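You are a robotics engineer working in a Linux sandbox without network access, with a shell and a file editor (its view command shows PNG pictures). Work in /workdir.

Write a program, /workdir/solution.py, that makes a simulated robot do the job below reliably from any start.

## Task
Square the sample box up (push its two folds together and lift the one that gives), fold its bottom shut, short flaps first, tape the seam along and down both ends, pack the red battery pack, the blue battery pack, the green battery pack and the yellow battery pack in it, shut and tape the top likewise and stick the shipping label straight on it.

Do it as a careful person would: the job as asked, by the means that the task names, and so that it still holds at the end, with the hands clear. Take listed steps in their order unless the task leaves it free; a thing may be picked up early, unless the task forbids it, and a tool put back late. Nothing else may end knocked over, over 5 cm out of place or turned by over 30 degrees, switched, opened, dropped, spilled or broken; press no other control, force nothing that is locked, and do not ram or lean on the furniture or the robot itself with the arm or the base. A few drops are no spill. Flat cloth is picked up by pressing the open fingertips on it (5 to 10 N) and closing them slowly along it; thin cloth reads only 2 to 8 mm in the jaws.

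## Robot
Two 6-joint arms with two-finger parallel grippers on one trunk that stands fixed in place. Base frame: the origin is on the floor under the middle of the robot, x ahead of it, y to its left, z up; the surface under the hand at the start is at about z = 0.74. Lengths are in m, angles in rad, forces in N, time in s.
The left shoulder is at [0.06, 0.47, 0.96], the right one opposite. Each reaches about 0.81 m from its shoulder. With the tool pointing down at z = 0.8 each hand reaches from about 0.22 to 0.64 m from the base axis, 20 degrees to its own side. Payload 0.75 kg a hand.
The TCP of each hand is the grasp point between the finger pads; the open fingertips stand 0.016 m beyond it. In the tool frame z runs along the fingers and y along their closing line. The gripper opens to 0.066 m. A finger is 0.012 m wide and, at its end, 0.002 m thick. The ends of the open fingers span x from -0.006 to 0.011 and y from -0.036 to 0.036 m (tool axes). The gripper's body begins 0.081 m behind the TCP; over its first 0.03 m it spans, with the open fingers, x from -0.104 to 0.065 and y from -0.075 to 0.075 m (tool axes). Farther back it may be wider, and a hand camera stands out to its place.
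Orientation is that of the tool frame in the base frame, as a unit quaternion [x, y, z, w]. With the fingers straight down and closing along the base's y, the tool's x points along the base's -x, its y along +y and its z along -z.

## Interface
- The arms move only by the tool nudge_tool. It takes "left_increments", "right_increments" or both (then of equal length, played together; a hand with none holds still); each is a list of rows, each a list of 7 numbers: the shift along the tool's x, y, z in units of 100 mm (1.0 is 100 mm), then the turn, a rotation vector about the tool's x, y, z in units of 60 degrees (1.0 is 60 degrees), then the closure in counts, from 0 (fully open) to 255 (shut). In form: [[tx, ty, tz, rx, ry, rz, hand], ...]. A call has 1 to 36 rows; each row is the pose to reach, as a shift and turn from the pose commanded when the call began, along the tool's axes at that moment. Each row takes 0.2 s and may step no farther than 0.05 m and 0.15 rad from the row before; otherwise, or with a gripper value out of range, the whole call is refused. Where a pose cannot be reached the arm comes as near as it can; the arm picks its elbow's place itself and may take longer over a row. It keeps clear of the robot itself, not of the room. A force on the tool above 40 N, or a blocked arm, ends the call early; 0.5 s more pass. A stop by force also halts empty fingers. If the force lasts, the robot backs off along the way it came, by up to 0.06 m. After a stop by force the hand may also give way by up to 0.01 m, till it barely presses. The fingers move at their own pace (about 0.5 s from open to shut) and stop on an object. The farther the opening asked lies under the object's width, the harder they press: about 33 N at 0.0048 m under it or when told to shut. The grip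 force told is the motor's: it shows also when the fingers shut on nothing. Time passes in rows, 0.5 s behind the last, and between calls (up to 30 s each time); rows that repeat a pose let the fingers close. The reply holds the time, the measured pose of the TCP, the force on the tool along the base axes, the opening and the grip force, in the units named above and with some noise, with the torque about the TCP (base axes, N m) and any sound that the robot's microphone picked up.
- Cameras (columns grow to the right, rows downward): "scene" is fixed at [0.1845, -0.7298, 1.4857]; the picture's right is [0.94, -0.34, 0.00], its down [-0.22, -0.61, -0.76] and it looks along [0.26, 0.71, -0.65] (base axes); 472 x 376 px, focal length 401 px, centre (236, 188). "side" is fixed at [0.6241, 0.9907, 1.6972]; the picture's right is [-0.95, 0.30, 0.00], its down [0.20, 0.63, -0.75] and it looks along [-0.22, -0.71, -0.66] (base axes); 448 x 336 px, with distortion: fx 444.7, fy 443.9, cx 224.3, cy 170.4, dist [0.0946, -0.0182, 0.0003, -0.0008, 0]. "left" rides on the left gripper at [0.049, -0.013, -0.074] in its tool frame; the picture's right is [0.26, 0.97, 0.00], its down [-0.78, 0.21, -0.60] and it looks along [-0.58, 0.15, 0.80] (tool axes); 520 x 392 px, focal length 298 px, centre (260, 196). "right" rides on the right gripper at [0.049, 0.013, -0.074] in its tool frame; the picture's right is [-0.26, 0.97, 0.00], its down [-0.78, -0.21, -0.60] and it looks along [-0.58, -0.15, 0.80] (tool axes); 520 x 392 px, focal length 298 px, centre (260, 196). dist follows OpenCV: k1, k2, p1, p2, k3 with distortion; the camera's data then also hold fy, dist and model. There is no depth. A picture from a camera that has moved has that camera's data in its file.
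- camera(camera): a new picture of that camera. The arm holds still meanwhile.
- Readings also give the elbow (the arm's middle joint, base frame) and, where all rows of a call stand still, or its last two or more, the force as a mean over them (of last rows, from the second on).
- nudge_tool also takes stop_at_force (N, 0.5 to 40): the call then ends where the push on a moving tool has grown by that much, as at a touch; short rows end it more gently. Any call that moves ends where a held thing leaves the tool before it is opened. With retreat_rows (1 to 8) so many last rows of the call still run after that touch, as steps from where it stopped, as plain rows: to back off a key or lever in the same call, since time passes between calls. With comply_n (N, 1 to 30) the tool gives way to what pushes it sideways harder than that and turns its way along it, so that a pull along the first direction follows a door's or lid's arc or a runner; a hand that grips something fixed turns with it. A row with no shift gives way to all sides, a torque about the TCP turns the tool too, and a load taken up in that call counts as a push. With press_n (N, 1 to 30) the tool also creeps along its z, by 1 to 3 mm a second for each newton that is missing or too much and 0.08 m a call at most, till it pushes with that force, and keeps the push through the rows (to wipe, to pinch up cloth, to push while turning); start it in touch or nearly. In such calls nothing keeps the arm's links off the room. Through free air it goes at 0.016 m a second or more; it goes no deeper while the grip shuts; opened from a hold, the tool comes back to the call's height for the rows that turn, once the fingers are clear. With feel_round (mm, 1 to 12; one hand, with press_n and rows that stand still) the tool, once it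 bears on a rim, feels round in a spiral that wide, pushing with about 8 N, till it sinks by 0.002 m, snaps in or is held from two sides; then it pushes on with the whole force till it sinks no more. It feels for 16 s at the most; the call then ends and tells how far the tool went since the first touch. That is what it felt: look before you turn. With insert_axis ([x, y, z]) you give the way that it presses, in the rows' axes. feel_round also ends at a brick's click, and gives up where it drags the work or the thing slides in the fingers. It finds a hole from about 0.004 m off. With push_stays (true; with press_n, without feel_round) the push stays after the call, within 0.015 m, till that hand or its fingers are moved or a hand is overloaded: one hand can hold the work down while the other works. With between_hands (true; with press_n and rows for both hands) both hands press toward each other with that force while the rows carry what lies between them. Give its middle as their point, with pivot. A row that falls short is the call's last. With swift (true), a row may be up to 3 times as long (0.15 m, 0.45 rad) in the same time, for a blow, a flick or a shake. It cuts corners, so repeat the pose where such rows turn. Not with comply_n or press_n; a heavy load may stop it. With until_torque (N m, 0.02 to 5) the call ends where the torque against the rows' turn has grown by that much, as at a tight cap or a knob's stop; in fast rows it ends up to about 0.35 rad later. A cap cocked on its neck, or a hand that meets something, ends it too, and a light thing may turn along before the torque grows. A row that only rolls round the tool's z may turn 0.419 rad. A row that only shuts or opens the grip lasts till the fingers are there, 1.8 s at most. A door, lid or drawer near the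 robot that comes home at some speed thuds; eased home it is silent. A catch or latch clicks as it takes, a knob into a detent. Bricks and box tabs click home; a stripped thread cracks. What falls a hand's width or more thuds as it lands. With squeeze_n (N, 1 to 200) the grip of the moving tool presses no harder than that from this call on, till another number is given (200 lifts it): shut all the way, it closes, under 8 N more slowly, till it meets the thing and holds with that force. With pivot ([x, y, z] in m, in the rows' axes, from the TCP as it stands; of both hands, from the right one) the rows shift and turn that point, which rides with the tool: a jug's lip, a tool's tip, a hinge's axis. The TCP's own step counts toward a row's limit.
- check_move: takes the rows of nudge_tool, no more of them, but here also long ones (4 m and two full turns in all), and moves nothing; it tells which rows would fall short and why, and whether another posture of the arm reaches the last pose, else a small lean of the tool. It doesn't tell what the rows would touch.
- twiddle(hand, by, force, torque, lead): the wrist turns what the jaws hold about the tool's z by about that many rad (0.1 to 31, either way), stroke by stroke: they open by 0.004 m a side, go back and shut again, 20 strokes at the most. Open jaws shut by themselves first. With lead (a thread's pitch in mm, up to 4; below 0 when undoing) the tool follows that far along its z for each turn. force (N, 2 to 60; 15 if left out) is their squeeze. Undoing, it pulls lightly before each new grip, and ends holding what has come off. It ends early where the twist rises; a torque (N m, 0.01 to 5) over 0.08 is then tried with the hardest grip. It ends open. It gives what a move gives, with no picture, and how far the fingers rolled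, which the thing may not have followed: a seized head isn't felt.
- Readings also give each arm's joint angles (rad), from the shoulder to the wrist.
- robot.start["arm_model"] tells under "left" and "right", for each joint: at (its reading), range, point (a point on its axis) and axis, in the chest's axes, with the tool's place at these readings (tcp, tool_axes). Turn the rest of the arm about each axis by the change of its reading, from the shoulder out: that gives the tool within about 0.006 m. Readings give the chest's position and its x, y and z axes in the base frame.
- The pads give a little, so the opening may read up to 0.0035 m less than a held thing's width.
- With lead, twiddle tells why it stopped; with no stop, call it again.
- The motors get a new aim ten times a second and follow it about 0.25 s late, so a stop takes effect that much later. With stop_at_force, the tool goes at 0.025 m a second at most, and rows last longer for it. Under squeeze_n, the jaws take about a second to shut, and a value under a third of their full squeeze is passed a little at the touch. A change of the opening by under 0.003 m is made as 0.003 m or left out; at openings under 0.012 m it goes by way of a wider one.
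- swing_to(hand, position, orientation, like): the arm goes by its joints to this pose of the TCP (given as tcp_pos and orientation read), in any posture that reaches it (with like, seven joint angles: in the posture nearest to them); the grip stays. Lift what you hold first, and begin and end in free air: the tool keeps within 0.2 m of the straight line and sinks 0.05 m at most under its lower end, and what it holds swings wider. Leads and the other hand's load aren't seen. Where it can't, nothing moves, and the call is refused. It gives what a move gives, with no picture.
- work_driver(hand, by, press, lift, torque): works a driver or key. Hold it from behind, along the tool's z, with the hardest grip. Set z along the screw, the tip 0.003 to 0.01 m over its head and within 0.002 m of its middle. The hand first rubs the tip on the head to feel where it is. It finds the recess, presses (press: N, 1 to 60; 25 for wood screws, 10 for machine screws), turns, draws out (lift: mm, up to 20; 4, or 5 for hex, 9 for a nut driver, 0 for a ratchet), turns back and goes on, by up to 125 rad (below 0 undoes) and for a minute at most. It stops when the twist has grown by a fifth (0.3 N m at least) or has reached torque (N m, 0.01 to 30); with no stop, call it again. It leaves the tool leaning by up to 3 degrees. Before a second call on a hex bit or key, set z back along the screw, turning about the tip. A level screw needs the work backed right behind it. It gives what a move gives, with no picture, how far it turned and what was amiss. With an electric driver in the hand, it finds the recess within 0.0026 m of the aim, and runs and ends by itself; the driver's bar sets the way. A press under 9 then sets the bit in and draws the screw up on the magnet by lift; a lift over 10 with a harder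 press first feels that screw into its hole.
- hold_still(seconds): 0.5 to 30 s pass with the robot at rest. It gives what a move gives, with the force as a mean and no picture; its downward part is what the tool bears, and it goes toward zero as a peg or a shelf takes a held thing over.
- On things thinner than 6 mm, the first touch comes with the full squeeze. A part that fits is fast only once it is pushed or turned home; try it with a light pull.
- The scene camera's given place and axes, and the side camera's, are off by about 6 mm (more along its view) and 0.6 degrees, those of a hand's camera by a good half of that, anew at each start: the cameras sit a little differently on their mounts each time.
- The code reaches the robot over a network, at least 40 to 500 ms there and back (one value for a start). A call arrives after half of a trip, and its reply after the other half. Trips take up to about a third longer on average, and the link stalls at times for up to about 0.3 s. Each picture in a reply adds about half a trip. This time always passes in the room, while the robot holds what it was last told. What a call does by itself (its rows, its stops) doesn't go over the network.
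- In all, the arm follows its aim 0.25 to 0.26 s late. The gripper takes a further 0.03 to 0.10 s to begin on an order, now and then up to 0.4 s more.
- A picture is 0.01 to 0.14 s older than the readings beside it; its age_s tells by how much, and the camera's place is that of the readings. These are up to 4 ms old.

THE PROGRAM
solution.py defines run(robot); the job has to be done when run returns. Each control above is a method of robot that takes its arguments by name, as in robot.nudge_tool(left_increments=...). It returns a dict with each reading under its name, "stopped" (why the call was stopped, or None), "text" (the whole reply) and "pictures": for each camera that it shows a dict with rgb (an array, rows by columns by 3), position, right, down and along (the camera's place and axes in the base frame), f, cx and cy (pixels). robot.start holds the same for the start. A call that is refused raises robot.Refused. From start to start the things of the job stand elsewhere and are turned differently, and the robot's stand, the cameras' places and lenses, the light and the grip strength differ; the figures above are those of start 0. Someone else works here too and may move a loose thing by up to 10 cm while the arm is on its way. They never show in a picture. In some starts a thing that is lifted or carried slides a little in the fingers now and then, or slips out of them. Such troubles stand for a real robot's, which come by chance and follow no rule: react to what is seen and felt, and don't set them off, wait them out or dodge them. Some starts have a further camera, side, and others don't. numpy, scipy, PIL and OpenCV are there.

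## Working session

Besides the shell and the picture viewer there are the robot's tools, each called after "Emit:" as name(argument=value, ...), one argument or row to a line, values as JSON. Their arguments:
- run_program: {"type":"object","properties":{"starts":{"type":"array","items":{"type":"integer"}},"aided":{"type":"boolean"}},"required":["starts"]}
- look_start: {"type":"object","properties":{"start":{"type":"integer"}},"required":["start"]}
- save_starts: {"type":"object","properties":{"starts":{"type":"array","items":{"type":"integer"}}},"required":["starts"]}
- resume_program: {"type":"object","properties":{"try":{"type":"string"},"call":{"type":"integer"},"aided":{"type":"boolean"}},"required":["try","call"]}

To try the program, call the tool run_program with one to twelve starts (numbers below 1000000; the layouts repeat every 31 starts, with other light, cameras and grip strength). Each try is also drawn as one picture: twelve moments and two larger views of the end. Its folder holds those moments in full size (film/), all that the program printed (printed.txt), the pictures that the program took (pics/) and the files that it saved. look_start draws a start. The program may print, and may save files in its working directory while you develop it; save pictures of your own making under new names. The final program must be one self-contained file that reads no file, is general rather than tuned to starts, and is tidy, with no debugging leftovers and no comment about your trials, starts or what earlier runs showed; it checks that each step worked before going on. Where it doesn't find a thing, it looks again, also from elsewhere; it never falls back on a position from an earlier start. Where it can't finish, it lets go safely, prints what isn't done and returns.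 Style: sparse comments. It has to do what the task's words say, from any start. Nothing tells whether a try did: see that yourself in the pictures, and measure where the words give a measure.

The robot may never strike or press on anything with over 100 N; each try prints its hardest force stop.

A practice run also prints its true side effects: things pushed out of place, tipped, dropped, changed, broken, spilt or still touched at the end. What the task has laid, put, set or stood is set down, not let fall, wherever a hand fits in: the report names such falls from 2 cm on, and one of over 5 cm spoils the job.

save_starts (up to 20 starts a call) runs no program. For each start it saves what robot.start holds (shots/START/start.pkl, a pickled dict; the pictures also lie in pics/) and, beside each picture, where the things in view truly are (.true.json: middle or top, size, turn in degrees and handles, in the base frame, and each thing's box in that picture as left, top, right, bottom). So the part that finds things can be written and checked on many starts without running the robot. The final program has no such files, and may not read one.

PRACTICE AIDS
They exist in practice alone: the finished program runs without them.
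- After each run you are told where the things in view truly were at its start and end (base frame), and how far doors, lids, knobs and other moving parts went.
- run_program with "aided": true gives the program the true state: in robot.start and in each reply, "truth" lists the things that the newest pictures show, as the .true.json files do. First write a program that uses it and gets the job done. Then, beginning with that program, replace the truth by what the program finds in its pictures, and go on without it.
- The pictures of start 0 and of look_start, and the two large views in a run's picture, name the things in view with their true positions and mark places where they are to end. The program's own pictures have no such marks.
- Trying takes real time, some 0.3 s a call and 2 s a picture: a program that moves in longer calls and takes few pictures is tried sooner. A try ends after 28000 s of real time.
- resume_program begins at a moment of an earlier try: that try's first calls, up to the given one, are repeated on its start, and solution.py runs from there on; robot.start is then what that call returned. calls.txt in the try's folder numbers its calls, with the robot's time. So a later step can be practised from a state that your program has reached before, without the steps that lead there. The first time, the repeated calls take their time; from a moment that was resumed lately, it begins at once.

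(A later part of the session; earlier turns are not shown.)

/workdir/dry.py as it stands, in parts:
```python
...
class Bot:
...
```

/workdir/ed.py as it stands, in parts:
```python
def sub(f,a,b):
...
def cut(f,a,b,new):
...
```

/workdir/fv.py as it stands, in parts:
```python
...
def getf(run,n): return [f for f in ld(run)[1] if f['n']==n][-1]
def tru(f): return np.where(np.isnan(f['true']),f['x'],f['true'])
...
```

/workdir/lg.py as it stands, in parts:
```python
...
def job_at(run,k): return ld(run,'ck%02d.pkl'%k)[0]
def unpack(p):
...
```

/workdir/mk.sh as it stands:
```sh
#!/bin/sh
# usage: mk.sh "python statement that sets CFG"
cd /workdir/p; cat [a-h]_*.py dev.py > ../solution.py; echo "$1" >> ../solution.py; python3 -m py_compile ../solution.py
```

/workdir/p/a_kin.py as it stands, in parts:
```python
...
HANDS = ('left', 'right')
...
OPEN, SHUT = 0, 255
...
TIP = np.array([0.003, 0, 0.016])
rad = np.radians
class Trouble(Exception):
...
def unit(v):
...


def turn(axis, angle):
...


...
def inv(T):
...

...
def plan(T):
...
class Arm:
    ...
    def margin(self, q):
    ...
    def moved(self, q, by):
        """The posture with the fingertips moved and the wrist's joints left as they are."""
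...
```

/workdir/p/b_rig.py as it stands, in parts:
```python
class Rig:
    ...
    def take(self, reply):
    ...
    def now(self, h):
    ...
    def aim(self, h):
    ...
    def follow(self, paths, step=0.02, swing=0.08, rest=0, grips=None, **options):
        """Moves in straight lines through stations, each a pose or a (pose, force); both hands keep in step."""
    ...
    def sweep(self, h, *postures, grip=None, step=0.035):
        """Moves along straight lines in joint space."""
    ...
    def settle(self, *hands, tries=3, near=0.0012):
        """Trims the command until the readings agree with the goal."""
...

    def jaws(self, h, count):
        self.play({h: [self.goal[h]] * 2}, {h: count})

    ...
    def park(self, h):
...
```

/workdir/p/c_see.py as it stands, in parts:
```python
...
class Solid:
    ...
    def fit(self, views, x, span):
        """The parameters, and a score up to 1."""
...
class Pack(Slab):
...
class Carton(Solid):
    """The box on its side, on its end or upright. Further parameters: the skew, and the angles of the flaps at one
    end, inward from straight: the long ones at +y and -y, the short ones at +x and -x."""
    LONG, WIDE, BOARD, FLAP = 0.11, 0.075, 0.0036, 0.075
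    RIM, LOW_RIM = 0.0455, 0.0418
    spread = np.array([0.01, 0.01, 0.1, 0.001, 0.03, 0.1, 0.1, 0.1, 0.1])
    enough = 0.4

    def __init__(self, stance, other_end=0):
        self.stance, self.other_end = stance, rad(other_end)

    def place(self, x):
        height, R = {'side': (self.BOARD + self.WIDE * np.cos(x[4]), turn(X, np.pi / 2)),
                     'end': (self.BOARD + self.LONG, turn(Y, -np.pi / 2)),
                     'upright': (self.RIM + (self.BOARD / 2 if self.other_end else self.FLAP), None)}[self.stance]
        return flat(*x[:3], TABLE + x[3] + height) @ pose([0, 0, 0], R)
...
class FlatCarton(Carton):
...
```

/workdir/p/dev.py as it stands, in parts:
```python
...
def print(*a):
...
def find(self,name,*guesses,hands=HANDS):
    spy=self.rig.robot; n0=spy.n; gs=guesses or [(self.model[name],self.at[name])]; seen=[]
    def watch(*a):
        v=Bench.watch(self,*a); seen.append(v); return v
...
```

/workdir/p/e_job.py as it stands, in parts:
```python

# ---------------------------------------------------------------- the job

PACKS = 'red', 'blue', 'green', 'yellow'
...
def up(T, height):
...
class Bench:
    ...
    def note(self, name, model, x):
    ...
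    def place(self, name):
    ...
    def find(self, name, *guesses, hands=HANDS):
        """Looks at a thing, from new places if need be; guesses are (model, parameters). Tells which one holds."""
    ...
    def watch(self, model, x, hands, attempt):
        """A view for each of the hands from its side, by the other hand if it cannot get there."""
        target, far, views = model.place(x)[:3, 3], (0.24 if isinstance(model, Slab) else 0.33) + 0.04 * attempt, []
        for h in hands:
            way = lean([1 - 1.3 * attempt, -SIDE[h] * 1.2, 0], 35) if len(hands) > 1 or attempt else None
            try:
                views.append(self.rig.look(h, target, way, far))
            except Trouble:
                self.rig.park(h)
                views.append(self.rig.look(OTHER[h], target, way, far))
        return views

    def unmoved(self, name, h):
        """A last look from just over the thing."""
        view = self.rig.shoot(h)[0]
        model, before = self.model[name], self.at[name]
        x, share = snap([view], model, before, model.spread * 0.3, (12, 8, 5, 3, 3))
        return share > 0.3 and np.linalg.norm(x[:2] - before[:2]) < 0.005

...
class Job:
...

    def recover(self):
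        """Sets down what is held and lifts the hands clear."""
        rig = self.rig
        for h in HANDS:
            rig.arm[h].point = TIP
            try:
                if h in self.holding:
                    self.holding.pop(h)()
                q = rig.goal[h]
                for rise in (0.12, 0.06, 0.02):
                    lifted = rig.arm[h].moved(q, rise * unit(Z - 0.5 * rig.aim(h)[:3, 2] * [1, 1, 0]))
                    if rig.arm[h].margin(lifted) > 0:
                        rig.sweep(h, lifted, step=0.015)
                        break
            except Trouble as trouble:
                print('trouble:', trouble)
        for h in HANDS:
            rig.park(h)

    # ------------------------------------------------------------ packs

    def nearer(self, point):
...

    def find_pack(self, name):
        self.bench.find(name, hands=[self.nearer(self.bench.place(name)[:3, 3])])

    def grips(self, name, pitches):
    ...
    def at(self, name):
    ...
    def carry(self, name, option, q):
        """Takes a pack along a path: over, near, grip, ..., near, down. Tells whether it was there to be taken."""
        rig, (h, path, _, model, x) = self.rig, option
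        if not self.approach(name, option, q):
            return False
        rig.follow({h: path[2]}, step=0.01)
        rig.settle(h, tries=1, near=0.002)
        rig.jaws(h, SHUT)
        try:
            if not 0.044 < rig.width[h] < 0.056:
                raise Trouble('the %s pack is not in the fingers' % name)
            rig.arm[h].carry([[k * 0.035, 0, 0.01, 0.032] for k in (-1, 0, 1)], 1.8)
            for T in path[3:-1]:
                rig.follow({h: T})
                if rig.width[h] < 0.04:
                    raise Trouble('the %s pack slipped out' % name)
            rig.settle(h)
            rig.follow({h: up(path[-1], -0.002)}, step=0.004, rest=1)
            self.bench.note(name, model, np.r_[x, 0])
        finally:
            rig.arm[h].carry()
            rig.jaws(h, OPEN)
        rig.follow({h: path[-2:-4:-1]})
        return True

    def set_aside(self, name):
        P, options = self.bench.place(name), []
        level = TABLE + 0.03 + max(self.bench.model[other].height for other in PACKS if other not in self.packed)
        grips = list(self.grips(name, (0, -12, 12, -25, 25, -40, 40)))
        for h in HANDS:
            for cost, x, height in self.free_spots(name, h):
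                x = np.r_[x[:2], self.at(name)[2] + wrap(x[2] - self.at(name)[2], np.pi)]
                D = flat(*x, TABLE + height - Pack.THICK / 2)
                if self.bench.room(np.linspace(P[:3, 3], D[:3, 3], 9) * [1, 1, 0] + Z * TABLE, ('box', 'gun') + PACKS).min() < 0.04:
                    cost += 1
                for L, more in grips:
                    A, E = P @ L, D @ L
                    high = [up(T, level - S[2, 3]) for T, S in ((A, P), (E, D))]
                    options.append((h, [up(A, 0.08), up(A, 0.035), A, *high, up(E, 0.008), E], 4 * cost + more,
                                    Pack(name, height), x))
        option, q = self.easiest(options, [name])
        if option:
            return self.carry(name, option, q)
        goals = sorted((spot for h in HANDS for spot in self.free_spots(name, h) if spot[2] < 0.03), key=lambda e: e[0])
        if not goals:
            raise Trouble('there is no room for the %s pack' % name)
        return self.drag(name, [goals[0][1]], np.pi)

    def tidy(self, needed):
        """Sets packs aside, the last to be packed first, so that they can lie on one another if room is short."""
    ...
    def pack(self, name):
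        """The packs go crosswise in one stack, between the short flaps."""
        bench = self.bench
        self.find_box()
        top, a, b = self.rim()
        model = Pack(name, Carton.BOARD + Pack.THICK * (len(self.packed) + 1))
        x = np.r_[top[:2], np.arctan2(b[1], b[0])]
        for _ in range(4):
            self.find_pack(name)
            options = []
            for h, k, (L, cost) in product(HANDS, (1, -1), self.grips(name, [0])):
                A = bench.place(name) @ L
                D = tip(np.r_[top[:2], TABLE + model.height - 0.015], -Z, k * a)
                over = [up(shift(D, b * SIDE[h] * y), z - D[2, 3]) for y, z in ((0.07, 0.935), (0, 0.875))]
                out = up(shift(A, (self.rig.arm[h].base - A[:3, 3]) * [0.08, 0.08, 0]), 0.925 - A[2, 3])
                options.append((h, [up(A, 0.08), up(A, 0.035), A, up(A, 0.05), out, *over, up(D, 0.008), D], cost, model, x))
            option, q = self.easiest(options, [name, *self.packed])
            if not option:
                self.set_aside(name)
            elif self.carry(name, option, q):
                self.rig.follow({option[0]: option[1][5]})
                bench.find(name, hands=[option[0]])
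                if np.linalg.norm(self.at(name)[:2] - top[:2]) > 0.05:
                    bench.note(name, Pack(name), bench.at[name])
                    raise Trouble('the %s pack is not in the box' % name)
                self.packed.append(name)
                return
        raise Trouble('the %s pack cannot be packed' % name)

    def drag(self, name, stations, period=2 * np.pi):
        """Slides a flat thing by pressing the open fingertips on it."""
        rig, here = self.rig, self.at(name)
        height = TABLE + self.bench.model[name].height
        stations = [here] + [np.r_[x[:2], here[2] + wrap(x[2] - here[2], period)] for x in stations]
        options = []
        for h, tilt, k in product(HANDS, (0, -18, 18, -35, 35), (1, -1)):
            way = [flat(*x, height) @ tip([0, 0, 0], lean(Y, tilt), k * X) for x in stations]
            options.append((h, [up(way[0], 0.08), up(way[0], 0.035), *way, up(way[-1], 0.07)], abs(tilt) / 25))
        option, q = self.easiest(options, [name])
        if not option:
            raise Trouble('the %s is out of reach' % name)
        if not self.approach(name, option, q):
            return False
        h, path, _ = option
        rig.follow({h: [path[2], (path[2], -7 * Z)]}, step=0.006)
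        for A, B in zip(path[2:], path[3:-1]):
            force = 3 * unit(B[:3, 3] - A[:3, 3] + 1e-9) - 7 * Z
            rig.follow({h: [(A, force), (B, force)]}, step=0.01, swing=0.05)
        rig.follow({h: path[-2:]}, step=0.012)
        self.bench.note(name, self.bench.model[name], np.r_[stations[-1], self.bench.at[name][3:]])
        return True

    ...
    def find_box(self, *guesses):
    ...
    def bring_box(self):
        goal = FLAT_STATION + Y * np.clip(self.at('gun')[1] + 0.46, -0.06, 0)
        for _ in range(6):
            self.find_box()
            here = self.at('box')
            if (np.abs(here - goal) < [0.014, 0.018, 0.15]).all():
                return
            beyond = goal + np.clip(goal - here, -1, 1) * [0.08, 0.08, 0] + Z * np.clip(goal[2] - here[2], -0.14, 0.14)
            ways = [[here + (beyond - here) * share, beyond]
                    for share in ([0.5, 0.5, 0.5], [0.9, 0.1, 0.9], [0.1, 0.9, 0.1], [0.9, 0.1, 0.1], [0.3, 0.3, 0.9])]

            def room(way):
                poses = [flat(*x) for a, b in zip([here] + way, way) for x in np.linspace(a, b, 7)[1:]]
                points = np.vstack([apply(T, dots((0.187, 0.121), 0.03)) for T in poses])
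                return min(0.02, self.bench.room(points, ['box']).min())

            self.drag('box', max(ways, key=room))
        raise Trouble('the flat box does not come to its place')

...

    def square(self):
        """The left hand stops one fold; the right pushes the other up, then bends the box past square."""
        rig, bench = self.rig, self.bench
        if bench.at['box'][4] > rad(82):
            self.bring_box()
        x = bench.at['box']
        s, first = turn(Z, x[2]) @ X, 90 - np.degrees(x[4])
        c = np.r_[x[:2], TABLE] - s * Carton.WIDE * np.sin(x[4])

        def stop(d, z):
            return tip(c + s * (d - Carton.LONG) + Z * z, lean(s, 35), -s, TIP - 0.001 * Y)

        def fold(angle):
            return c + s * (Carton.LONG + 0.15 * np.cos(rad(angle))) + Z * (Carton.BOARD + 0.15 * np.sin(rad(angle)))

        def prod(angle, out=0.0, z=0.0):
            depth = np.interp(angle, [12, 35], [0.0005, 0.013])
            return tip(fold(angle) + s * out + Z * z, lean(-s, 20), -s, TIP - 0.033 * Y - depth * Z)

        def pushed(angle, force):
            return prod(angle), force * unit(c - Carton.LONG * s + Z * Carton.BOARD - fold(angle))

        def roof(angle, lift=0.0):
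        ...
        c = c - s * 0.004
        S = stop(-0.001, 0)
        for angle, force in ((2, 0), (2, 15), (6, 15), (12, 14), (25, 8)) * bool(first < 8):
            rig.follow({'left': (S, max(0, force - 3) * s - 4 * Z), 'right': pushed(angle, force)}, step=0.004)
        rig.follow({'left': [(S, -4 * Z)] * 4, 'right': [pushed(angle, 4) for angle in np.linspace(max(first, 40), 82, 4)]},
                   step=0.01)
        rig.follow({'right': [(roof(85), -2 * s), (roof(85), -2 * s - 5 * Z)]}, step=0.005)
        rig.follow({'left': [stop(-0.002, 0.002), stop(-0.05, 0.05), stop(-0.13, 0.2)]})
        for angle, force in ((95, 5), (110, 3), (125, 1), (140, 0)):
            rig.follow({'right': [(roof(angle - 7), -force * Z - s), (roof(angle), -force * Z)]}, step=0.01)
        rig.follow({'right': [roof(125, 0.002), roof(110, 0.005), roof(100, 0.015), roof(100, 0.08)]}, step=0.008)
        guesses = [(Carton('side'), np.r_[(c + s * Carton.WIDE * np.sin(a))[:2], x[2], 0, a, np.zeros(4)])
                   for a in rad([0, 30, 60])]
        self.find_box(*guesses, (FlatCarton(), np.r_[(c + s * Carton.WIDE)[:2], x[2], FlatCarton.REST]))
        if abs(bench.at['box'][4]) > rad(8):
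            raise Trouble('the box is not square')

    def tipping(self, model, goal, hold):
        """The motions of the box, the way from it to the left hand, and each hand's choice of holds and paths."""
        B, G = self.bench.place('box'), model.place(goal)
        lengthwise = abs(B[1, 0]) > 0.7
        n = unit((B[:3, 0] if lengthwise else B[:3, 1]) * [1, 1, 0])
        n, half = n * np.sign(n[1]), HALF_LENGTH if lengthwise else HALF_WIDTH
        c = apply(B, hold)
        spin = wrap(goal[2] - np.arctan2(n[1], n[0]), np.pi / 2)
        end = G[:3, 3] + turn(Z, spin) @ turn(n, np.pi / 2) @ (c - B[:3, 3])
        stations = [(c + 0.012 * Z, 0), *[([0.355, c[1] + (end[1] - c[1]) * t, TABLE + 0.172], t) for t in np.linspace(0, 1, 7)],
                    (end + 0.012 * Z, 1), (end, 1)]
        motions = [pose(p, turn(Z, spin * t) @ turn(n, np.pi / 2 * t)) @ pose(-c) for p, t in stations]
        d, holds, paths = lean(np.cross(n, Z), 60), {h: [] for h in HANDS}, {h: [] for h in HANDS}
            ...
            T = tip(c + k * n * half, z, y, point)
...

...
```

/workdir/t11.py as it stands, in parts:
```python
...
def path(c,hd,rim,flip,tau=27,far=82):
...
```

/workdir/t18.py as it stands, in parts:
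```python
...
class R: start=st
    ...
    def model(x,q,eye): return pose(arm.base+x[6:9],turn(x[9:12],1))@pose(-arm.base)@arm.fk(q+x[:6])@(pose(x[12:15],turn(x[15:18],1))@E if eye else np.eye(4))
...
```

```bash
cd /workdir; cat > e.py <<'EOF'
exec(open('ed.py').read())
sub('e_job.py',"(0.24 if isinstance(model, Slab) else 0.33)","(0.24 if isinstance(model, Slab) else 0.37)")
sub('e_job.py',"return share > 0.3 and","return share > 0.6 * model.enough + 0.04 and")
sub('c_see.py',"enough = 0.4\n","enough = 0.3\n")
sub('e_job.py',"""        for _ in range(6):
            self.find_box()
            here = self.at('box')
            if (np.abs(here - goal) < [0.014, 0.018, 0.15]).all():
                return
            beyond = goal + np.clip(goal - here, -1, 1) * [0.08, 0.08, 0] + Z * np.clip(goal[2] - here[2], -0.14, 0.14)
""","""        for attempt in range(6):
            self.find_box()
            here = self.at('box')
            if (np.abs(here - goal) < [0.014, 0.018, 0.26 + 0.03 * attempt]).all():
                return
            beyond = goal + (goal - here) * [0.04, 0.08, 0] + Z * np.clip(goal[2] - here[2], -0.2, 0.2)
""")
sub('e_job.py',"product(HANDS, (0, -18, 18, -35, 35), (1, -1))","product(HANDS, (0, -18, 18, -35, 35, -43, 43, -50, 50), (1, -1))")
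sub('e_job.py',"""    def square(self):
        \"\"\"The left hand stops one fold; the right pushes the other up, then bends the box past square.\"\"\"
        rig, bench = self.rig, self.bench
        if bench.at['box'][4] > rad(82):
            self.bring_box()
        x = bench.at['box']
""","""    def square(self):
        for attempt in range(5):
            skew = np.degrees(self.bench.at['box'][4])
            if -9 < skew < 3.5 + attempt:
                return
            if attempt and skew > 82:
                self.bring_box()
            self.bend_box()
        raise Trouble('the box is not square')

    def bend_box(self):
        \"\"\"The left hand stops one fold; the right pushes the other up, then holds the box bent past square.\"\"\"
        rig, x = self.rig, self.bench.at['box']
""")
cut('e_job.py',"        rig.follow({'right': [roof(125, 0.002)","    def tipping(","""        rig.wait(np.clip(0.5 * (90 - first), 1, 5))
        rig.follow({'right': [roof(125, 0.002), roof(110, 0.005), roof(100, 0.015), roof(100, 0.08)]}, step=0.008)
        guesses = [(Carton('side'), np.r_[(c + s * Carton.WIDE * np.sin(a))[:2], x[2], 0, a, np.zeros(4)])
                   for a in rad([0, -9, 9, 20, 35, 50, 65])]
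        self.find_box(*guesses, (FlatCarton(), np.r_[(c + s * Carton.WIDE)[:2], x[2], FlatCarton.REST]))

""")
sub('e_job.py',"(125, 1), (140, 0)):","(125, 1), (137, 0)):")
sub('b_rig.py',"    def jaws(self","    def wait(self, seconds):\n        self.take(self.robot.hold_still(seconds=float(seconds)))\n\n    def jaws(self")
sub('e_job.py',"""    def find_pack(self, name):
        self.bench.find(name, hands=[self.nearer(self.bench.place(name)[:3, 3])])
""","""    def find_pack(self, name, hand=None):
        \"\"\"It may also lie on the table, on another pack or in the box.\"\"\"
        bench = self.bench
        heights = [bench.model[name].height] + [Pack.THICK * k for k in (1, 2, 3)]
        heights = [z for k, z in enumerate(heights) if k == 0 or abs(z - heights[0]) > 0.01]
        bench.find(name, *[(Pack(name, z), bench.at[name]) for z in heights],
                   hands=[hand or self.nearer(bench.place(name)[:3, 3])])
""")
cut('e_job.py',"        rig.follow({h: path[2]}, step=0.01)\n        rig.settle(h, tries=1, near=0.002)","    def set_aside(","""        rig.follow({h: path[2]}, step=0.01)
        rig.settle(h, tries=1, near=0.002)
        rig.jaws(h, SHUT)
        held = inv(path[2]) @ self.bench.place(name)
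        try:
            rig.arm[h].carry([[k * 0.035, 0, 0.01, 0.032] for k in (-1, 0, 1)], 1.8)
            for T in path[3:-1]:
                if not 0.044 < rig.width[h] < 0.056:
                    raise Trouble('the %s pack is not in the fingers' % name)
                rig.follow({h: T})
            rig.settle(h)
            rig.follow({h: up(path[-1], -0.002)}, step=0.004, rest=1)
        except Trouble as trouble:
            print('trouble:', trouble)
            self.bench.note(name, self.bench.model[name], np.r_[plan(rig.now(h) @ held), 0])
            rig.arm[h].carry()
            rig.jaws(h, OPEN)
            self.lift(h)
            return False
        self.bench.note(name, model, np.r_[x, 0])
        rig.arm[h].carry()
        rig.jaws(h, OPEN)
        rig.follow({h: path[-2:-4:-1]})
        return True

""")
cut('e_job.py',"    def recover(self):","    # -------",'''    def recover(self):
        """Sets down what is held and takes the hands away."""
        for h in HANDS:
            self.rig.arm[h].point = TIP
            try:
                if h in self.holding:
                    self.holding.pop(h)()
                self.lift(h)
            except Trouble as trouble:
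                print('trouble:', trouble)
        for h in HANDS:
            self.rig.park(h)

    def lift(self, h):
        rig = self.rig
        for rise in (0.1, 0.05, 0.02):
            q = rig.arm[h].moved(rig.goal[h], rise * unit(Z - 0.5 * rig.aim(h)[:3, 2] * [1, 1, 0]))
            if rig.arm[h].margin(q) > 0:
                return rig.sweep(h, q, step=0.015)

''')
sub('e_job.py',"bench.find(name, hands=[option[0]])\n                if np","self.find_pack(name, option[0])\n                if np")
sub('e_job.py',"""                    bench.note(name, Pack(name), bench.at[name])
""","")
sub('dev.py',"def watch(*a):","def watch(*a):")
EOF
python3 e.py; cat > t28.py <<'EOF'
exec(open('fv.py').read().split("if __name__")[0])
f=getf('045_start0',183); V=[unpack(p) for p in f['views'][-1]]; m,x=f['guesses'][0]; s=turn(Z,x[2])@X
for a in rad([0,-9,9,20,35,50,65]):
    t0=time.time(); y,sh=m.fit(V,np.r_[x[:2]+s[:2]*0.075*np.sin(a),x[2],0,a,np.zeros(4)],0.01); print((y-tru(f))[[0,1,3]]*1000,np.degrees(y-tru(f))[[2,4]],sh,time.time()-t0)
EOF
python3 t28.py; cat > x8.py <<'EOF'
j=job_at('045_start8',3); j.rig.robot=Bot(); NOTE=[]; j.tidy(j.far_off); print(NOTE,[j.at(n) for n in PACKS])
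EOF
X="exec(open('lg.py').read().split(chr(10),1)[1].split('if __name__')[0]); exec(open('x8.py').read())" python3 dry.py
```

```text
[] [array([0.3192, 0.3482, 0.0013]), array([ 0.3085,  0.2324, -1.2937]), array([ 0.56  , -0.2   , -1.5708]), array([ 0.5221,  0.2005, -0.0077])]Traceback (most recent call last):
  File "/workdir/t28.py", line 1, in <module>
    exec(open('fv.py').read().split("if __name__")[0])
    ~~~~^^^^^^^^^^^^^^^^^^^^^^^^^^^^^^^^^^^^^^^^^^^^^^
  File "<string>", line 1
    exec(open('lg.py').read().split("
                                    ^
SyntaxError: unterminated string literal (detected at line 1)
```

```bash
cd /workdir; python3 - <<'EOF'
s=open('lg.py').read(); open('lglib.py','w').write(s.split("if __name__")[0])
open('lg.py','w').write("exec(open('lglib.py').read())\nshow(sys.argv[1],int(sys.argv[2]),int(sys.argv[3]),sys.argv[4:] or HANDS)\n")
s=open('fv.py').read().split('\n',1)[1]; a,b=s.split("if __name__")
open('lglib.py','a').write(a); open('fv.py','w').write("exec(open('lglib.py').read())\nif __name__"+b)
EOF
sed -i '1s/.*/exec(open("lglib.py").read())/' t28.py; python3 t28.py
```

```text
[-2.1433  6.7399  0.3677] [-0.2736  3.9909] 0.37126800417900085 3.334005355834961
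[-3.6383 27.4923  0.4254] [ -0.1445 -19.1857] 0.27227553725242615 3.081735372543335
[-0.7734 -0.4413 -0.5695] [ 0.1222 -0.2152] 0.5239435434341431 3.042692184448242
[-1.4051  4.6474  2.1422] [0.2014 4.1508] 0.45030608773231506 3.044614315032959
[  2.6448 -37.7003   0.6068] [0.1071 6.78  ] 0.16632695496082306 2.979151964187622
[  2.905  -43.6216  -0.7814] [ 0.012  41.7374] 0.19090507924556732 2.54135799407959
[  3.1101 -45.563    0.5444] [-0.0189 44.2535] 0.19862334430217743 2.9584734439849854
```

```bash
cd /workdir; ./mk.sh "CFG.update(stop=99)"
```

```text
(no output)
```

Emit:
run_program(
  starts=[0,4,8],
  aided=true,
)

```text
start 0: the program ran to its end; ended at 577 s after 238 calls; force stops 1, the hardest at 42 N; side effects: order back bottom is still touched; order front bottom is still touched; picture: runs/046_start0/film.png
truly, at the start (base frame, m): sample box middle [0.406, -0.097, 0.742], turned -71.0 degrees; battery pack middle [0.334, 0.134, 0.75], turned 167.0 degrees; sample box inside top [0.368, -0.11, 0.818], turned -71.0 degrees; battery pack middle [0.301, 0.311, 0.75], turned -67.0 degrees; battery pack middle [0.473, 0.112, 0.75], turned 18.0 degrees; battery pack middle [0.46, 0.237, 0.75], turned 10.0 degrees; shipping label middle [0.607, 0.198, 0.815], turned -85.0 degrees; sample box left bottom flap middle [0.319, -0.09, 0.748], turned to 0.0 degrees (shut 90.0, open 0.0); sample box front bottom flap middle [0.327, -0.124, 0.742], turned to 0.0 degrees (shut 90.0, open 0.0); sample box left wall middle [0.395, -0.064, 0.748], turned to 2.0 degrees (shut 90.0, open 0.0); sample box left top flap middle [0.47, -0.038, 0.748], turned to 0.0 degrees (shut 90.0, open 0.0); clipboard middle [0.5, 0.375, 0.746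], turned -88.0 degrees; sample box back bottom flap middle [0.375, -0.266, 0.751], turned to 0.0 degrees (shut 90.0, open 0.0); sample box front top flap middle [0.485, -0.07, 0.742], turned to 0.0 degrees (shut 90.0, open 0.0); sample box back wall middle [0.454, -0.239, 0.751], turned to 178.0 degrees (shut 90.0, open 0.0); label feeder middle [0.633, 0.2, 0.777], turned -85.0 degrees
truly, at the end (base frame, m): sample box middle [0.389, -0.119, 0.861], turned -1.0 degrees; battery pack middle [0.308, 0.421, 0.75], turned -180.0 degrees; sample box inside top [0.391, -0.042, 0.901], turned -1.0 degrees; battery pack middle [0.301, 0.311, 0.75], turned -67.0 degrees; battery pack middle [0.339, 0.211, 0.75], turned 0.0 degrees; battery pack middle [0.46, 0.237, 0.75], turned 10.0 degrees; shipping label middle [0.607, 0.198, 0.815], turned -85.0 degrees; sample box front bottom flap middle [0.39, -0.103, 0.942], turned to 24.1 degrees (shut 90.0, open 0.0); sample box back bottom flap middle [0.393, 0.019, 0.942], turned to 24.7 degrees (shut 90.0, open 0.0); sample box back wall middle [0.393, 0.035, 0.861], turned to 90.1 degrees (shut 90.0, open 0.0); sample box right bottom flap middle [0.465, -0.044, 0.908], turned to 83.4 degrees (shut 90.0, open 0.0); sample box left bottom flap middle [0.317, -0.04, 0.908], turned to 83.3 degrees (shut 90.0, open 0.0); sample box right wall middle [0.503, -0.044, 0.861], turned to 89.9 degrees (shut 90.0, open 0.0); sample box left wall middle [0.279, -0.039, 0.861], turned to 89.9 degrees (shut 90.0, open 0.0); sample box front top flap middle [0.389, -0.118, 0.778], turned to 1.2 degrees (shut 90.0, open 0.0); sample box back top flap middle [0.393, 0.035, 0.778], turned to 0.1 degrees (shut 90.0, open 0.0)
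truly, parts that move: sample box left bottom flap turns from 90 (shut) to 0 (open) degrees: 0 at the start, 0 to 152.9 on the way, 83.3 at the end; sample box front bottom flap turns from 90 (shut) to 0 (open) degrees: 0 at the start, -0.4 to 24.2 on the way, 24.1 at the end; sample box left wall turns from 90 (shut) to 0 (open) degrees: 2 at the start, 2 to 135 on the way, 89.9 at the end; sample box left top flap turns from 90 (shut) to 0 (open) degrees: 0 at the start, 0 to 0 on the way, 0 at the end; sample box back bottom flap turns from 90 (shut) to 0 (open) degrees: 0 at the start, 0 to 24.8 on the way, 24.7 at the end; sample box front top flap turns from 90 (shut) to 0 (open) degrees: 0 at the start, -1.1 to 1.3 on the way, 1.2 at the end; sample box back wall turns from 90 (shut) to 0 (open) degrees: 178 at the start, 45 to 178 on the way, 90.1 at the end; sample box back top flap turns from 90 (shut) to 0 (open) degrees: 0 at the start, 0 to 1.4 on the way, 0.1 at the end
['== 8 fold the long bottom flaps [230] t=554']
FAILED Stopped('stopped in row 12 (left hand): the force on the tool passed its limit at 42 N (the readings are from after the stop); the commanded pose is now the measured one') [('fold_long_flaps',

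start 4: the program ran to its end; ended at 505 s after 265 calls; force stops 1, the hardest at 43 N; side effects: order back bottom is still touched; order front bottom is still touched; picture: runs/046_start4/film.png
truly, at the start (base frame, m): sample box middle [0.355, -0.174, 0.742], turned -64.0 degrees; battery pack middle [0.302, 0.03, 0.75], turned 76.0 degrees; sample box inside top [0.32, -0.191, 0.818], turned -64.0 degrees; battery pack middle [0.311, 0.222, 0.75], turned 86.0 degrees; battery pack middle [0.433, 0.02, 0.75], turned -46.0 degrees; battery pack middle [0.504, 0.126, 0.75], turned -6.0 degrees; shipping label middle [0.613, 0.048, 0.815], turned -90.0 degrees; sample box left wall middle [0.34, -0.142, 0.748], turned to 2.0 degrees (shut 90.0, open 0.0); sample box left top flap middle [0.412, -0.107, 0.748], turned to 0.0 degrees (shut 90.0, open 0.0); sample box front top flap middle [0.431, -0.137, 0.742], turned to 0.0 degrees (shut 90.0, open 0.0); sample box left bottom flap middle [0.268, -0.177, 0.748], turned to 0.0 degrees (shut 90.0, open 0.0); sample box front bottom flap middle [0.28, -0.211, 0.742], turned to 0.0 degrees (shut 90.0, open 0.0); sample box back wall middle [0.421, -0.308, 0.751], turned to 178.0 degrees (shut 90.0, open 0.0); sample box back top flap middle [0.497, -0.271, 0.751], turned to 0.0 degrees (shut 90.0, open 0.0); sample box back bottom flap middle [0.346, -0.345, 0.751], turned to 0.0 degrees (shut 90.0, open 0.0); sample box right wall middle [0.437, -0.34, 0.744], turned to 2.0 degrees (shut 90.0, open 0.0)
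truly, at the end (base frame, m): sample box middle [0.379, -0.124, 0.861], turned -3.0 degrees; battery pack middle [0.311, 0.222, 0.77], turned 87.0 degrees; sample box inside top [0.383, -0.047, 0.901], turned -3.0 degrees; battery pack middle [0.318, 0.328, 0.77], turned -1.0 degrees; battery pack middle [0.319, 0.326, 0.75], turned -1.0 degrees; shipping label middle [0.613, 0.048, 0.815], turned -90.0 degrees; sample box back bottom flap middle [0.386, 0.02, 0.944], turned to 14.5 degrees (shut 90.0, open 0.0); sample box front bottom flap middle [0.38, -0.113, 0.944], turned to 15.6 degrees (shut 90.0, open 0.0); sample box back wall middle [0.387, 0.03, 0.861], turned to 90.1 degrees (shut 90.0, open 0.0); sample box right bottom flap middle [0.457, -0.05, 0.91], turned to 79.5 degrees (shut 90.0, open 0.0); sample box left bottom flap middle [0.309, -0.044, 0.91], turned to 80.4 degrees (shut 90.0, open 0.0); sample box right wall middle [0.495, -0.052, 0.861], turned to 89.9 degrees (shut 90.0, open 0.0); sample box left wall middle [0.271, -0.042, 0.861], turned to 89.9 degrees (shut 90.0, open 0.0); sample box back top flap middle [0.386, 0.03, 0.778], turned to 0.2 degrees (shut 90.0, open 0.0); sample box front top flap middle [0.379, -0.123, 0.778], turned to 1.2 degrees (shut 90.0, open 0.0); sample box right top flap middle [0.494, -0.052, 0.781], turned to 0.5 degrees (shut 90.0, open 0.0)
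truly, parts that move: sample box left wall turns from 90 (shut) to 0 (open) degrees: 2 at the start, 2 to 135 on the way, 89.9 at the end; sample box left top flap turns from 90 (shut) to 0 (open) degrees: 0 at the start, 0 to 0 on the way, -0 at the end; sample box front top flap turns from 90 (shut) to 0 (open) degrees: 0 at the start, 0 to 9.6 on the way, 1.2 at the end; sample box left bottom flap turns from 90 (shut) to 0 (open) degrees: 0 at the start, 0 to 153 on the way, 80.4 at the end; sample box front bottom flap turns from 90 (shut) to 0 (open) degrees: 0 at the start, -1.5 to 15.6 on the way, 15.6 at the end; sample box back wall turns from 90 (shut) to 0 (open) degrees: 178 at the start, 45 to 178 on the way, 90.1 at the end; sample box back top flap turns from 90 (shut) to 0 (open) degrees: 0 at the start, -0.3 to 0.5 on the way, 0.2 at the end; sample box back bottom flap turns from 90 (shut) to 0 (open) degrees: 0 at the start, -1.5 to 14.5 on the way, 14.5 at the end
['== 8 fold the long bottom flaps [257] t=489']
FAILED Stopped('stopped in row 11 (right hand): the force on the tool passed its limit at 43 N (the readings are from after the stop); the commanded pose is now the measured one') [('fold_long_flaps',

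start 8: the program ran to its end; ended at 518 s after 257 calls; force stops 1, the hardest at 43 N; side effects: order back bottom is still touched; order front bottom is still touched; picture: runs/046_start8/film.png
truly, at the start (base frame, m): sample box middle [0.405, -0.115, 0.742], turned -90.0 degrees; battery pack middle [0.359, 0.061, 0.75], turned -55.0 degrees; sample box inside top [0.365, -0.115, 0.818], turned -90.0 degrees; battery pack middle [0.302, 0.235, 0.75], turned 106.0 degrees; battery pack middle [0.575, -0.011, 0.75], turned 95.0 degrees; battery pack middle [0.441, 0.173, 0.75], turned 178.0 degrees; shipping label middle [0.61, 0.12, 0.815], turned -90.0 degrees; sample box left bottom flap middle [0.325, -0.08, 0.748], turned to 0.0 degrees (shut 90.0, open 0.0); sample box front bottom flap middle [0.321, -0.115, 0.742], turned to 0.0 degrees (shut 90.0, open 0.0); clipboard middle [0.5, 0.325, 0.746], turned -88.0 degrees; sample box left wall middle [0.405, -0.08, 0.748], turned to 2.0 degrees (shut 90.0, open 0.0); sample box back bottom flap middle [0.321, -0.265, 0.751], turned to 0.0 degrees (shut 90.0, open 0.0); sample box left top flap middle [0.485, -0.08, 0.748], turned to 0.0 degrees (shut 90.0, open 0.0); sample box front top flap middle [0.489, -0.115, 0.742], turned to 0.0 degrees (shut 90.0, open 0.0); sample box back wall middle [0.405, -0.265, 0.751], turned to 178.0 degrees (shut 90.0, open 0.0); label feeder middle [0.636, 0.12, 0.777], turned -90.0 degrees
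truly, at the end (base frame, m): sample box middle [0.389, -0.111, 0.861], turned 2.0 degrees; battery pack middle [0.311, 0.352, 0.75], turned 0.0 degrees; sample box inside top [0.386, -0.034, 0.901], turned 2.0 degrees; battery pack middle [0.302, 0.235, 0.75], turned 106.0 degrees; battery pack middle [0.55, -0.202, 0.75], turned 90.0 degrees; battery pack middle [0.513, 0.204, 0.75], turned -179.0 degrees; shipping label middle [0.61, 0.12, 0.815], turned -90.0 degrees; sample box back bottom flap middle [0.384, 0.04, 0.945], turned to 5.2 degrees (shut 90.0, open 0.0); sample box front bottom flap middle [0.389, -0.101, 0.944], turned to 13.8 degrees (shut 90.0, open 0.0); sample box back wall middle [0.384, 0.043, 0.861], turned to 90.1 degrees (shut 90.0, open 0.0); sample box right bottom flap middle [0.461, -0.031, 0.911], turned to 78.3 degrees (shut 90.0, open 0.0); sample box left bottom flap middle [0.312, -0.037, 0.91], turned to 80.2 degrees (shut 90.0, open 0.0); sample box right wall middle [0.498, -0.029, 0.861], turned to 89.9 degrees (shut 90.0, open 0.0); sample box back top flap middle [0.384, 0.042, 0.778], turned to 1.4 degrees (shut 90.0, open 0.0); sample box left wall middle [0.275, -0.038, 0.861], turned to 89.9 degrees (shut 90.0, open 0.0); sample box front top flap middle [0.389, -0.111, 0.778], turned to 0.1 degrees (shut 90.0, open 0.0)
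truly, parts that move: sample box left bottom flap turns from 90 (shut) to 0 (open) degrees: 0 at the start, 0 to 152.8 on the way, 80.2 at the end; sample box front bottom flap turns from 90 (shut) to 0 (open) degrees: 0 at the start, -0.9 to 14 on the way, 13.8 at the end; sample box left wall turns from 90 (shut) to 0 (open) degrees: 2 at the start, 2 to 135 on the way, 89.9 at the end; sample box back bottom flap turns from 90 (shut) to 0 (open) degrees: 0 at the start, 0 to 5.8 on the way, 5.2 at the end; sample box left top flap turns from 90 (shut) to 0 (open) degrees: 0 at the start, 0 to 0 on the way, 0 at the end; sample box front top flap turns from 90 (shut) to 0 (open) degrees: 0 at the start, 0 to 1.8 on the way, 0.1 at the end; sample box back wall turns from 90 (shut) to 0 (open) degrees: 178 at the start, 45 to 178 on the way, 90.1 at the end; sample box back top flap turns from 90 (shut) to 0 (open) degrees: 0 at the start, 0 to 1.4 on the way, 1.4 at the end
['== 8 fold the long bottom flaps [249] t=501']
FAILED Stopped('stopped in row 11 (right hand): the force on the tool passed its limit at 43 N (the readings are from after the stop); the commanded pose is now the measured one') [('fold_long_flaps',
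```

```bash
cd /workdir; for s in 0 4 8; do sed -n '/== 4/,$p' runs/046_start$s/out.txt | cut -c1-150 | grep -v "^FAIL\|stopped"; done; python3 lg.py 046_start0 231 240; python3 tools.py v/a.png 3 1.0 runs/046_start0/s0[5678].png runs/046_start4/s0[78].png
```

```text
== 4 square the box up [147] t=324
  [177] box k=0 looks=1 share 0.51 at 370.2 -53.7 -78.1 0.4 -0.9 -0.8 -0.6 0.3 -0.7 | err -0.7 -0.3 0.1 0.3 0.0 -0.8 -0.6 0.3 -0.7
== 5 stand the box bottom up [178] t=400
  [194] box k=0 looks=1 share 0.50 at 367.0 -49.5 90.9 -0.6 1.9 1.0 -2.0 -0.1 -1.3 | err -0.5 0.3 -0.1 -1.4 0.5 1.0 -2.0 -0.1 -1.3
== 6 fold the short bottom flaps [195] t=473
  [210] box k=0 looks=1 share 0.51 at 367.4 -47.5 91.4 0.1 1.8 0.5 -1.4 80.9 80.6 | err -0.2 0.6 -0.1 -0.7 0.2 0.5 -1.4 -0.8 -1.9
== 7 turn the box for taping [211] t=512
  [229] box k=0 looks=1 share 0.53 at 366.8 -41.1 -0.6 0.7 3.6 0.0 -0.7 81.3 75.5 | err -0.7 0.3 0.1 -0.1 1.1 0.0 -0.6 -1.1 -6.1
== 8 fold the long bottom flaps [230] t=554
== 4 square the box up [178] t=295
  [206] box k=0 looks=1 share 0.57 at 359.8 -118.8 -77.0 -0.0 0.0 0.4 -1.5 0.7 -1.3 | err -0.0 -0.4 0.2 0.0 -0.0 0.4 nan 0.7 -1.3
== 5 stand the box bottom up [207] t=354
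  [223] box k=0 looks=1 share 0.51 at 406.7 -48.9 102.7 -0.5 11.1 1.1 -1.2 -2.4 -0.6 | err 0.6 -1.4 0.0 -1.3 -0.9 1.0 -1.2 -2.6 -0.6
== 6 fold the short bottom flaps [224] t=420
  [239] box k=0 looks=1 share 0.52 at 406.1 -47.8 102.6 0.4 3.3 -2.7 -1.9 78.8 77.6 | err 0.0 0.2 1.1 -0.4 1.3 -1.2 -0.4 -1.6 -1.4
== 7 turn the box for taping [240] t=458
  [256] box k=0 looks=1 share 0.56 at 362.8 -42.2 -0.2 0.5 3.6 -2.2 -0.8 77.4 72.1 | err -0.4 0.4 0.1 -0.2 1.2 -0.8 -0.5 -1.4 -8.2
== 8 fold the long bottom flaps [257] t=489
== 4 square the box up [165] t=302
  [195] box k=0 looks=1 share 0.54 at 387.7 -98.9 -88.3 -0.7 0.0 -0.2 -2.3 -0.6 -0.2 | err -0.9 -0.5 -0.2 -0.7 0.2 -0.2 -2.3 -0.6 -0.2
== 5 stand the box bottom up [196] t=364
  [213] box k=0 looks=1 share 0.43 at 369.8 -48.7 92.9 1.0 2.6 -1.3 1.5 -1.1 -0.4 | err 1.5 -1.3 0.2 0.2 -0.3 -1.3 1.5 -1.1 -0.4
== 6 fold the short bottom flaps [214] t=432
  [229] box k=0 looks=1 share 0.46 at 369.9 -49.3 93.4 1.1 1.6 -0.8 1.2 79.7 77.8 | err 0.9 -0.9 -0.0 0.3 -0.6 -0.8 1.2 -0.5 0.1
== 7 turn the box for taping [230] t=466
  [248] box k=0 looks=1 share 0.51 at 367.8 -38.2 -0.2 0.3 2.3 0.9 -1.8 76.9 74.6 | err -0.2 0.8 -0.1 -0.5 -0.2 0.9 -1.2 -0.8 -5.4
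== 8 fold the long bottom flaps [249] t=501
231 fold_long_flaps:1614,both:1399 | l at [369 88 1008] miss [1 0 6] rot [-1 -1 0] push [0 0 0] F [0 0 2] w 0.0  right wall 87
232 fold_long_flaps:1614,both:1399 | r at [366 -170 1008] miss [1 0 6] rot [1 0 0] push [0 0 0] F [0 0 2] w 0.0  right wall 87
233 fold_long_flaps:1615,follow:322 | l at [370 45 969] miss [2 -1 7] rot [-1 -1 0] push [0 0 0] F [-3 1 0] w 0.0 | r at [367 -128 968] miss [1 0 7] rot [1 0 0] push [0 0 0] F [-3 -2 -1] w 0.0  right wall 87
234 fold_long_flaps:1616,settle:343 | l at [370 45 965] miss [2 -2 4] rot [0 -1 0] push [0 0 0] F [-1 2 -1] w 0.0 | r at [370 -127 966] miss [4 2 4] rot [1 -1 0] push [0 0 0] F [-1 0 0] w 0.0  right wall 87
235 fold_long_flaps:1616,settle:343 | l at [369 45 965] miss [2 -1 3] rot [0 0 0] push [0 0 0] F [1 -1 1] w 0.0 | r at [369 -127 965] miss [3 2 3] rot [1 -1 0] push [0 0 0] F [2 0 2] w 0.0  right wall 87
236 fold_long_flaps:1616,settle:343 | l at [368 46 963] miss [1 -1 1] rot [0 0 0] push [0 0 0] F [-1 1 1] w 0.0 | r at [366 -128 962] miss [0 1 1] rot [0 0 0] push [0 0 0] F [0 0 1] w 0.0  right wall 87
237 fold_long_flaps:1617,follow:322 | l at [391 15 953] miss [24 34 44] rot [0 0 2] push [0 0 -11] F [-1 1 4] w 0.0 | r at [389 -102 951] miss [23 -39 42] rot [0 -1 -3] push [0 0 -11] F [0 -3 4] w 0.0 stopped in row 12 (left hand): the force on the tool passed its limit at 42 N (the readings are from after the stop); the commanded pose is now the measured one right wall 90
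```

```bash
cd /workdir; python3 lg.py 046_start4 208 219 | cut -c1-200; python3 lg.py 046_start0 179 190 | cut -c1-200; S=1.25 python3 fv.py 046_start0 229 046_start4 223
```

```text
208 stand_up:1513,tip_box:1485 | l at [331 32 924] miss [2 -3 8] rot [-1 -1 0] push [0 0 0] F [1 -2 2] w 66.0  
209 stand_up:1513,tip_box:1485 | r at [400 -267 920] miss [0 3 4] rot [1 0 0] push [0 0 0] F [1 0 1] w 66.0  right wall 90
210 stand_up:1513,tip_box:1497 | l at [339 6 823] miss [4 -2 7] rot [0 0 0] push [0 0 0] F [0 1 1] w 66.0 | r at [396 -240 822] miss [3 3 6] rot [1 0 0] push [0 0 0] F [-1 0 2] w 66.0  right wall 90
211 stand_up:1513,tip_box:1498 | l at [337 5 818] miss [1 -2 3] rot [-1 -1 0] push [0 0 0] F [-1 1 3] w 66.0 | r at [394 -239 817] miss [1 3 1] rot [1 0 0] push [0 0 0] F [-1 0 2] w 66.0  right wall 9
212 stand_up:1513,tip_box:1498 | l at [335 4 816] miss [-1 -3 1] rot [0 0 0] push [0 0 0] F [1 0 0] w 66.0 | r at [394 -240 815] miss [0 3 -1] rot [0 0 0] push [0 0 0] F [0 0 -2] w 66.0  right wall 90
213 stand_up:1513,tip_box:1498 | l at [334 5 815] miss [-2 -3 -1] rot [0 0 0] push [0 0 0] F [1 -2 -1] w 66.0 | r at [394 -243 814] miss [1 0 -1] rot [0 0 0] push [0 0 0] F [1 1 -2] w 66.0  right wall
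214 stand_up:1513,tip_box:1499 | l at [336 -5 817] miss [-2 0 1] rot [0 0 0] push [2 -7 0] F [-2 9 4] w 66.0 | r at [389 -232 814] miss [-2 -1 -2] rot [0 1 0] push [-2 7 0] F [3 -6 -2] w 66.0  right w
215 stand_up:1513,tip_box:1500 | l at [357 66 875] miss [-6 -5 7] rot [-1 1 0] push [0 -7 0] F [-2 7 7] w 66.0 | r at [368 -165 872] miss [6 -4 4] rot [0 -1 -1] push [0 7 0] F [-1 -6 5] w 66.0  right 
216 stand_up:1513,tip_box:1504 | l at [359 65 858] miss [-3 -6 3] rot [-1 0 0] push [0 -7 0] F [-2 4 4] w 66.0 | r at [363 -164 856] miss [1 -3 0] rot [0 0 0] push [0 7 0] F [-1 -3 2] w 66.0  right wa
217 stand_up:1513,tip_box:1505 | l at [364 121 952] miss [2 0 -4] rot [1 0 1] push [0 0 0] F [2 -1 -2] w 66.0 | r at [361 -218 951] miss [-2 -6 -5] rot [-1 0 0] push [0 0 0] F [-1 -1 -2] w 66.0  right
218 stand_up:1513,tip_box:1509 | l at [257 76 1073] miss [0 1 2] rot [0 -1 0] push [0 0 0] F [-3 3 -1] w 66.0  right wall 78
219 stand_up:1513,tip_box:1509 | l at [256 76 1073] miss [0 1 2] rot [0 0 0] push [0 0 0] F [-2 2 -1] w 66.0  right wall 78
179 stand_up:1513,tip_box:1485 | l at [345 98 923] miss [2 -2 7] rot [0 -1 0] push [0 0 0] F [1 0 0] w 66.0  
180 stand_up:1513,tip_box:1485 | r at [408 -201 923] miss [1 5 7] rot [1 0 0] push [0 0 0] F [0 1 1] w 66.0  right wall 91
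181 stand_up:1513,tip_box:1497 | l at [353 72 822] miss [5 -1 6] rot [0 -1 0] push [0 0 0] F [-1 1 3] w 66.0 | r at [402 -175 824] miss [1 3 8] rot [1 -1 0] push [0 0 0] F [-2 0 1] w 66.0  right wall 
182 stand_up:1513,tip_box:1498 | l at [351 72 818] miss [3 -1 2] rot [0 -1 0] push [0 0 0] F [0 0 2] w 66.0 | r at [401 -175 819] miss [0 4 2] rot [1 0 0] push [0 0 0] F [-2 1 1] w 66.0  right wall 91
183 stand_up:1513,tip_box:1498 | l at [350 73 815] miss [1 0 -2] rot [0 0 0] push [0 0 0] F [0 0 -1] w 66.0 | r at [402 -175 817] miss [0 3 1] rot [0 0 0] push [0 0 0] F [-1 0 0] w 66.0  right wall 91
184 stand_up:1513,tip_box:1498 | l at [348 73 814] miss [-1 0 -2] rot [0 0 0] push [0 0 0] F [1 -1 -2] w 66.0 | r at [402 -176 815] miss [1 2 -2] rot [0 0 0] push [0 0 0] F [0 0 1] w 66.0  right wall 
185 stand_up:1513,tip_box:1499 | l at [347 60 816] miss [-4 -1 0] rot [0 0 0] push [1 -7 0] F [-1 7 2] w 66.0 | r at [400 -166 814] miss [1 0 -2] rot [0 0 0] push [-1 7 0] F [1 -5 -1] w 66.0  right wa
186 stand_up:1513,tip_box:1500 | l at [353 67 870] miss [-9 -4 2] rot [0 1 -1] push [0 -7 0] F [-2 8 1] w 66.0 | r at [364 -165 866] miss [2 -4 -2] rot [0 0 -1] push [0 7 0] F [-2 -8 0] w 66.0  right 
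187 stand_up:1513,tip_box:1504 | l at [362 66 862] miss [0 -5 6] rot [-1 0 0] push [0 -7 0] F [-4 10 6] w 66.0 | r at [367 -166 857] miss [4 -5 1] rot [0 -1 -1] push [0 7 0] F [-2 -10 4] w 66.0  right
188 stand_up:1513,tip_box:1505 | l at [363 119 956] miss [1 -2 0] rot [0 0 0] push [0 0 0] F [2 -2 0] w 66.0 | r at [365 -216 953] miss [2 -5 -3] rot [0 0 -1] push [0 0 0] F [0 0 -3] w 66.0  right wal
189 stand_up:1513,tip_box:1509 | l at [253 78 1077] miss [-1 -1 4] rot [0 -1 0] push [0 0 0] F [0 -1 -1] w 66.0  right wall 88
190 stand_up:1513,tip_box:1509 | l at [251 78 1077] miss [-2 -2 5] rot [0 0 0] push [0 0 0] F [-1 0 -1] w 66.0  right wall 88
```

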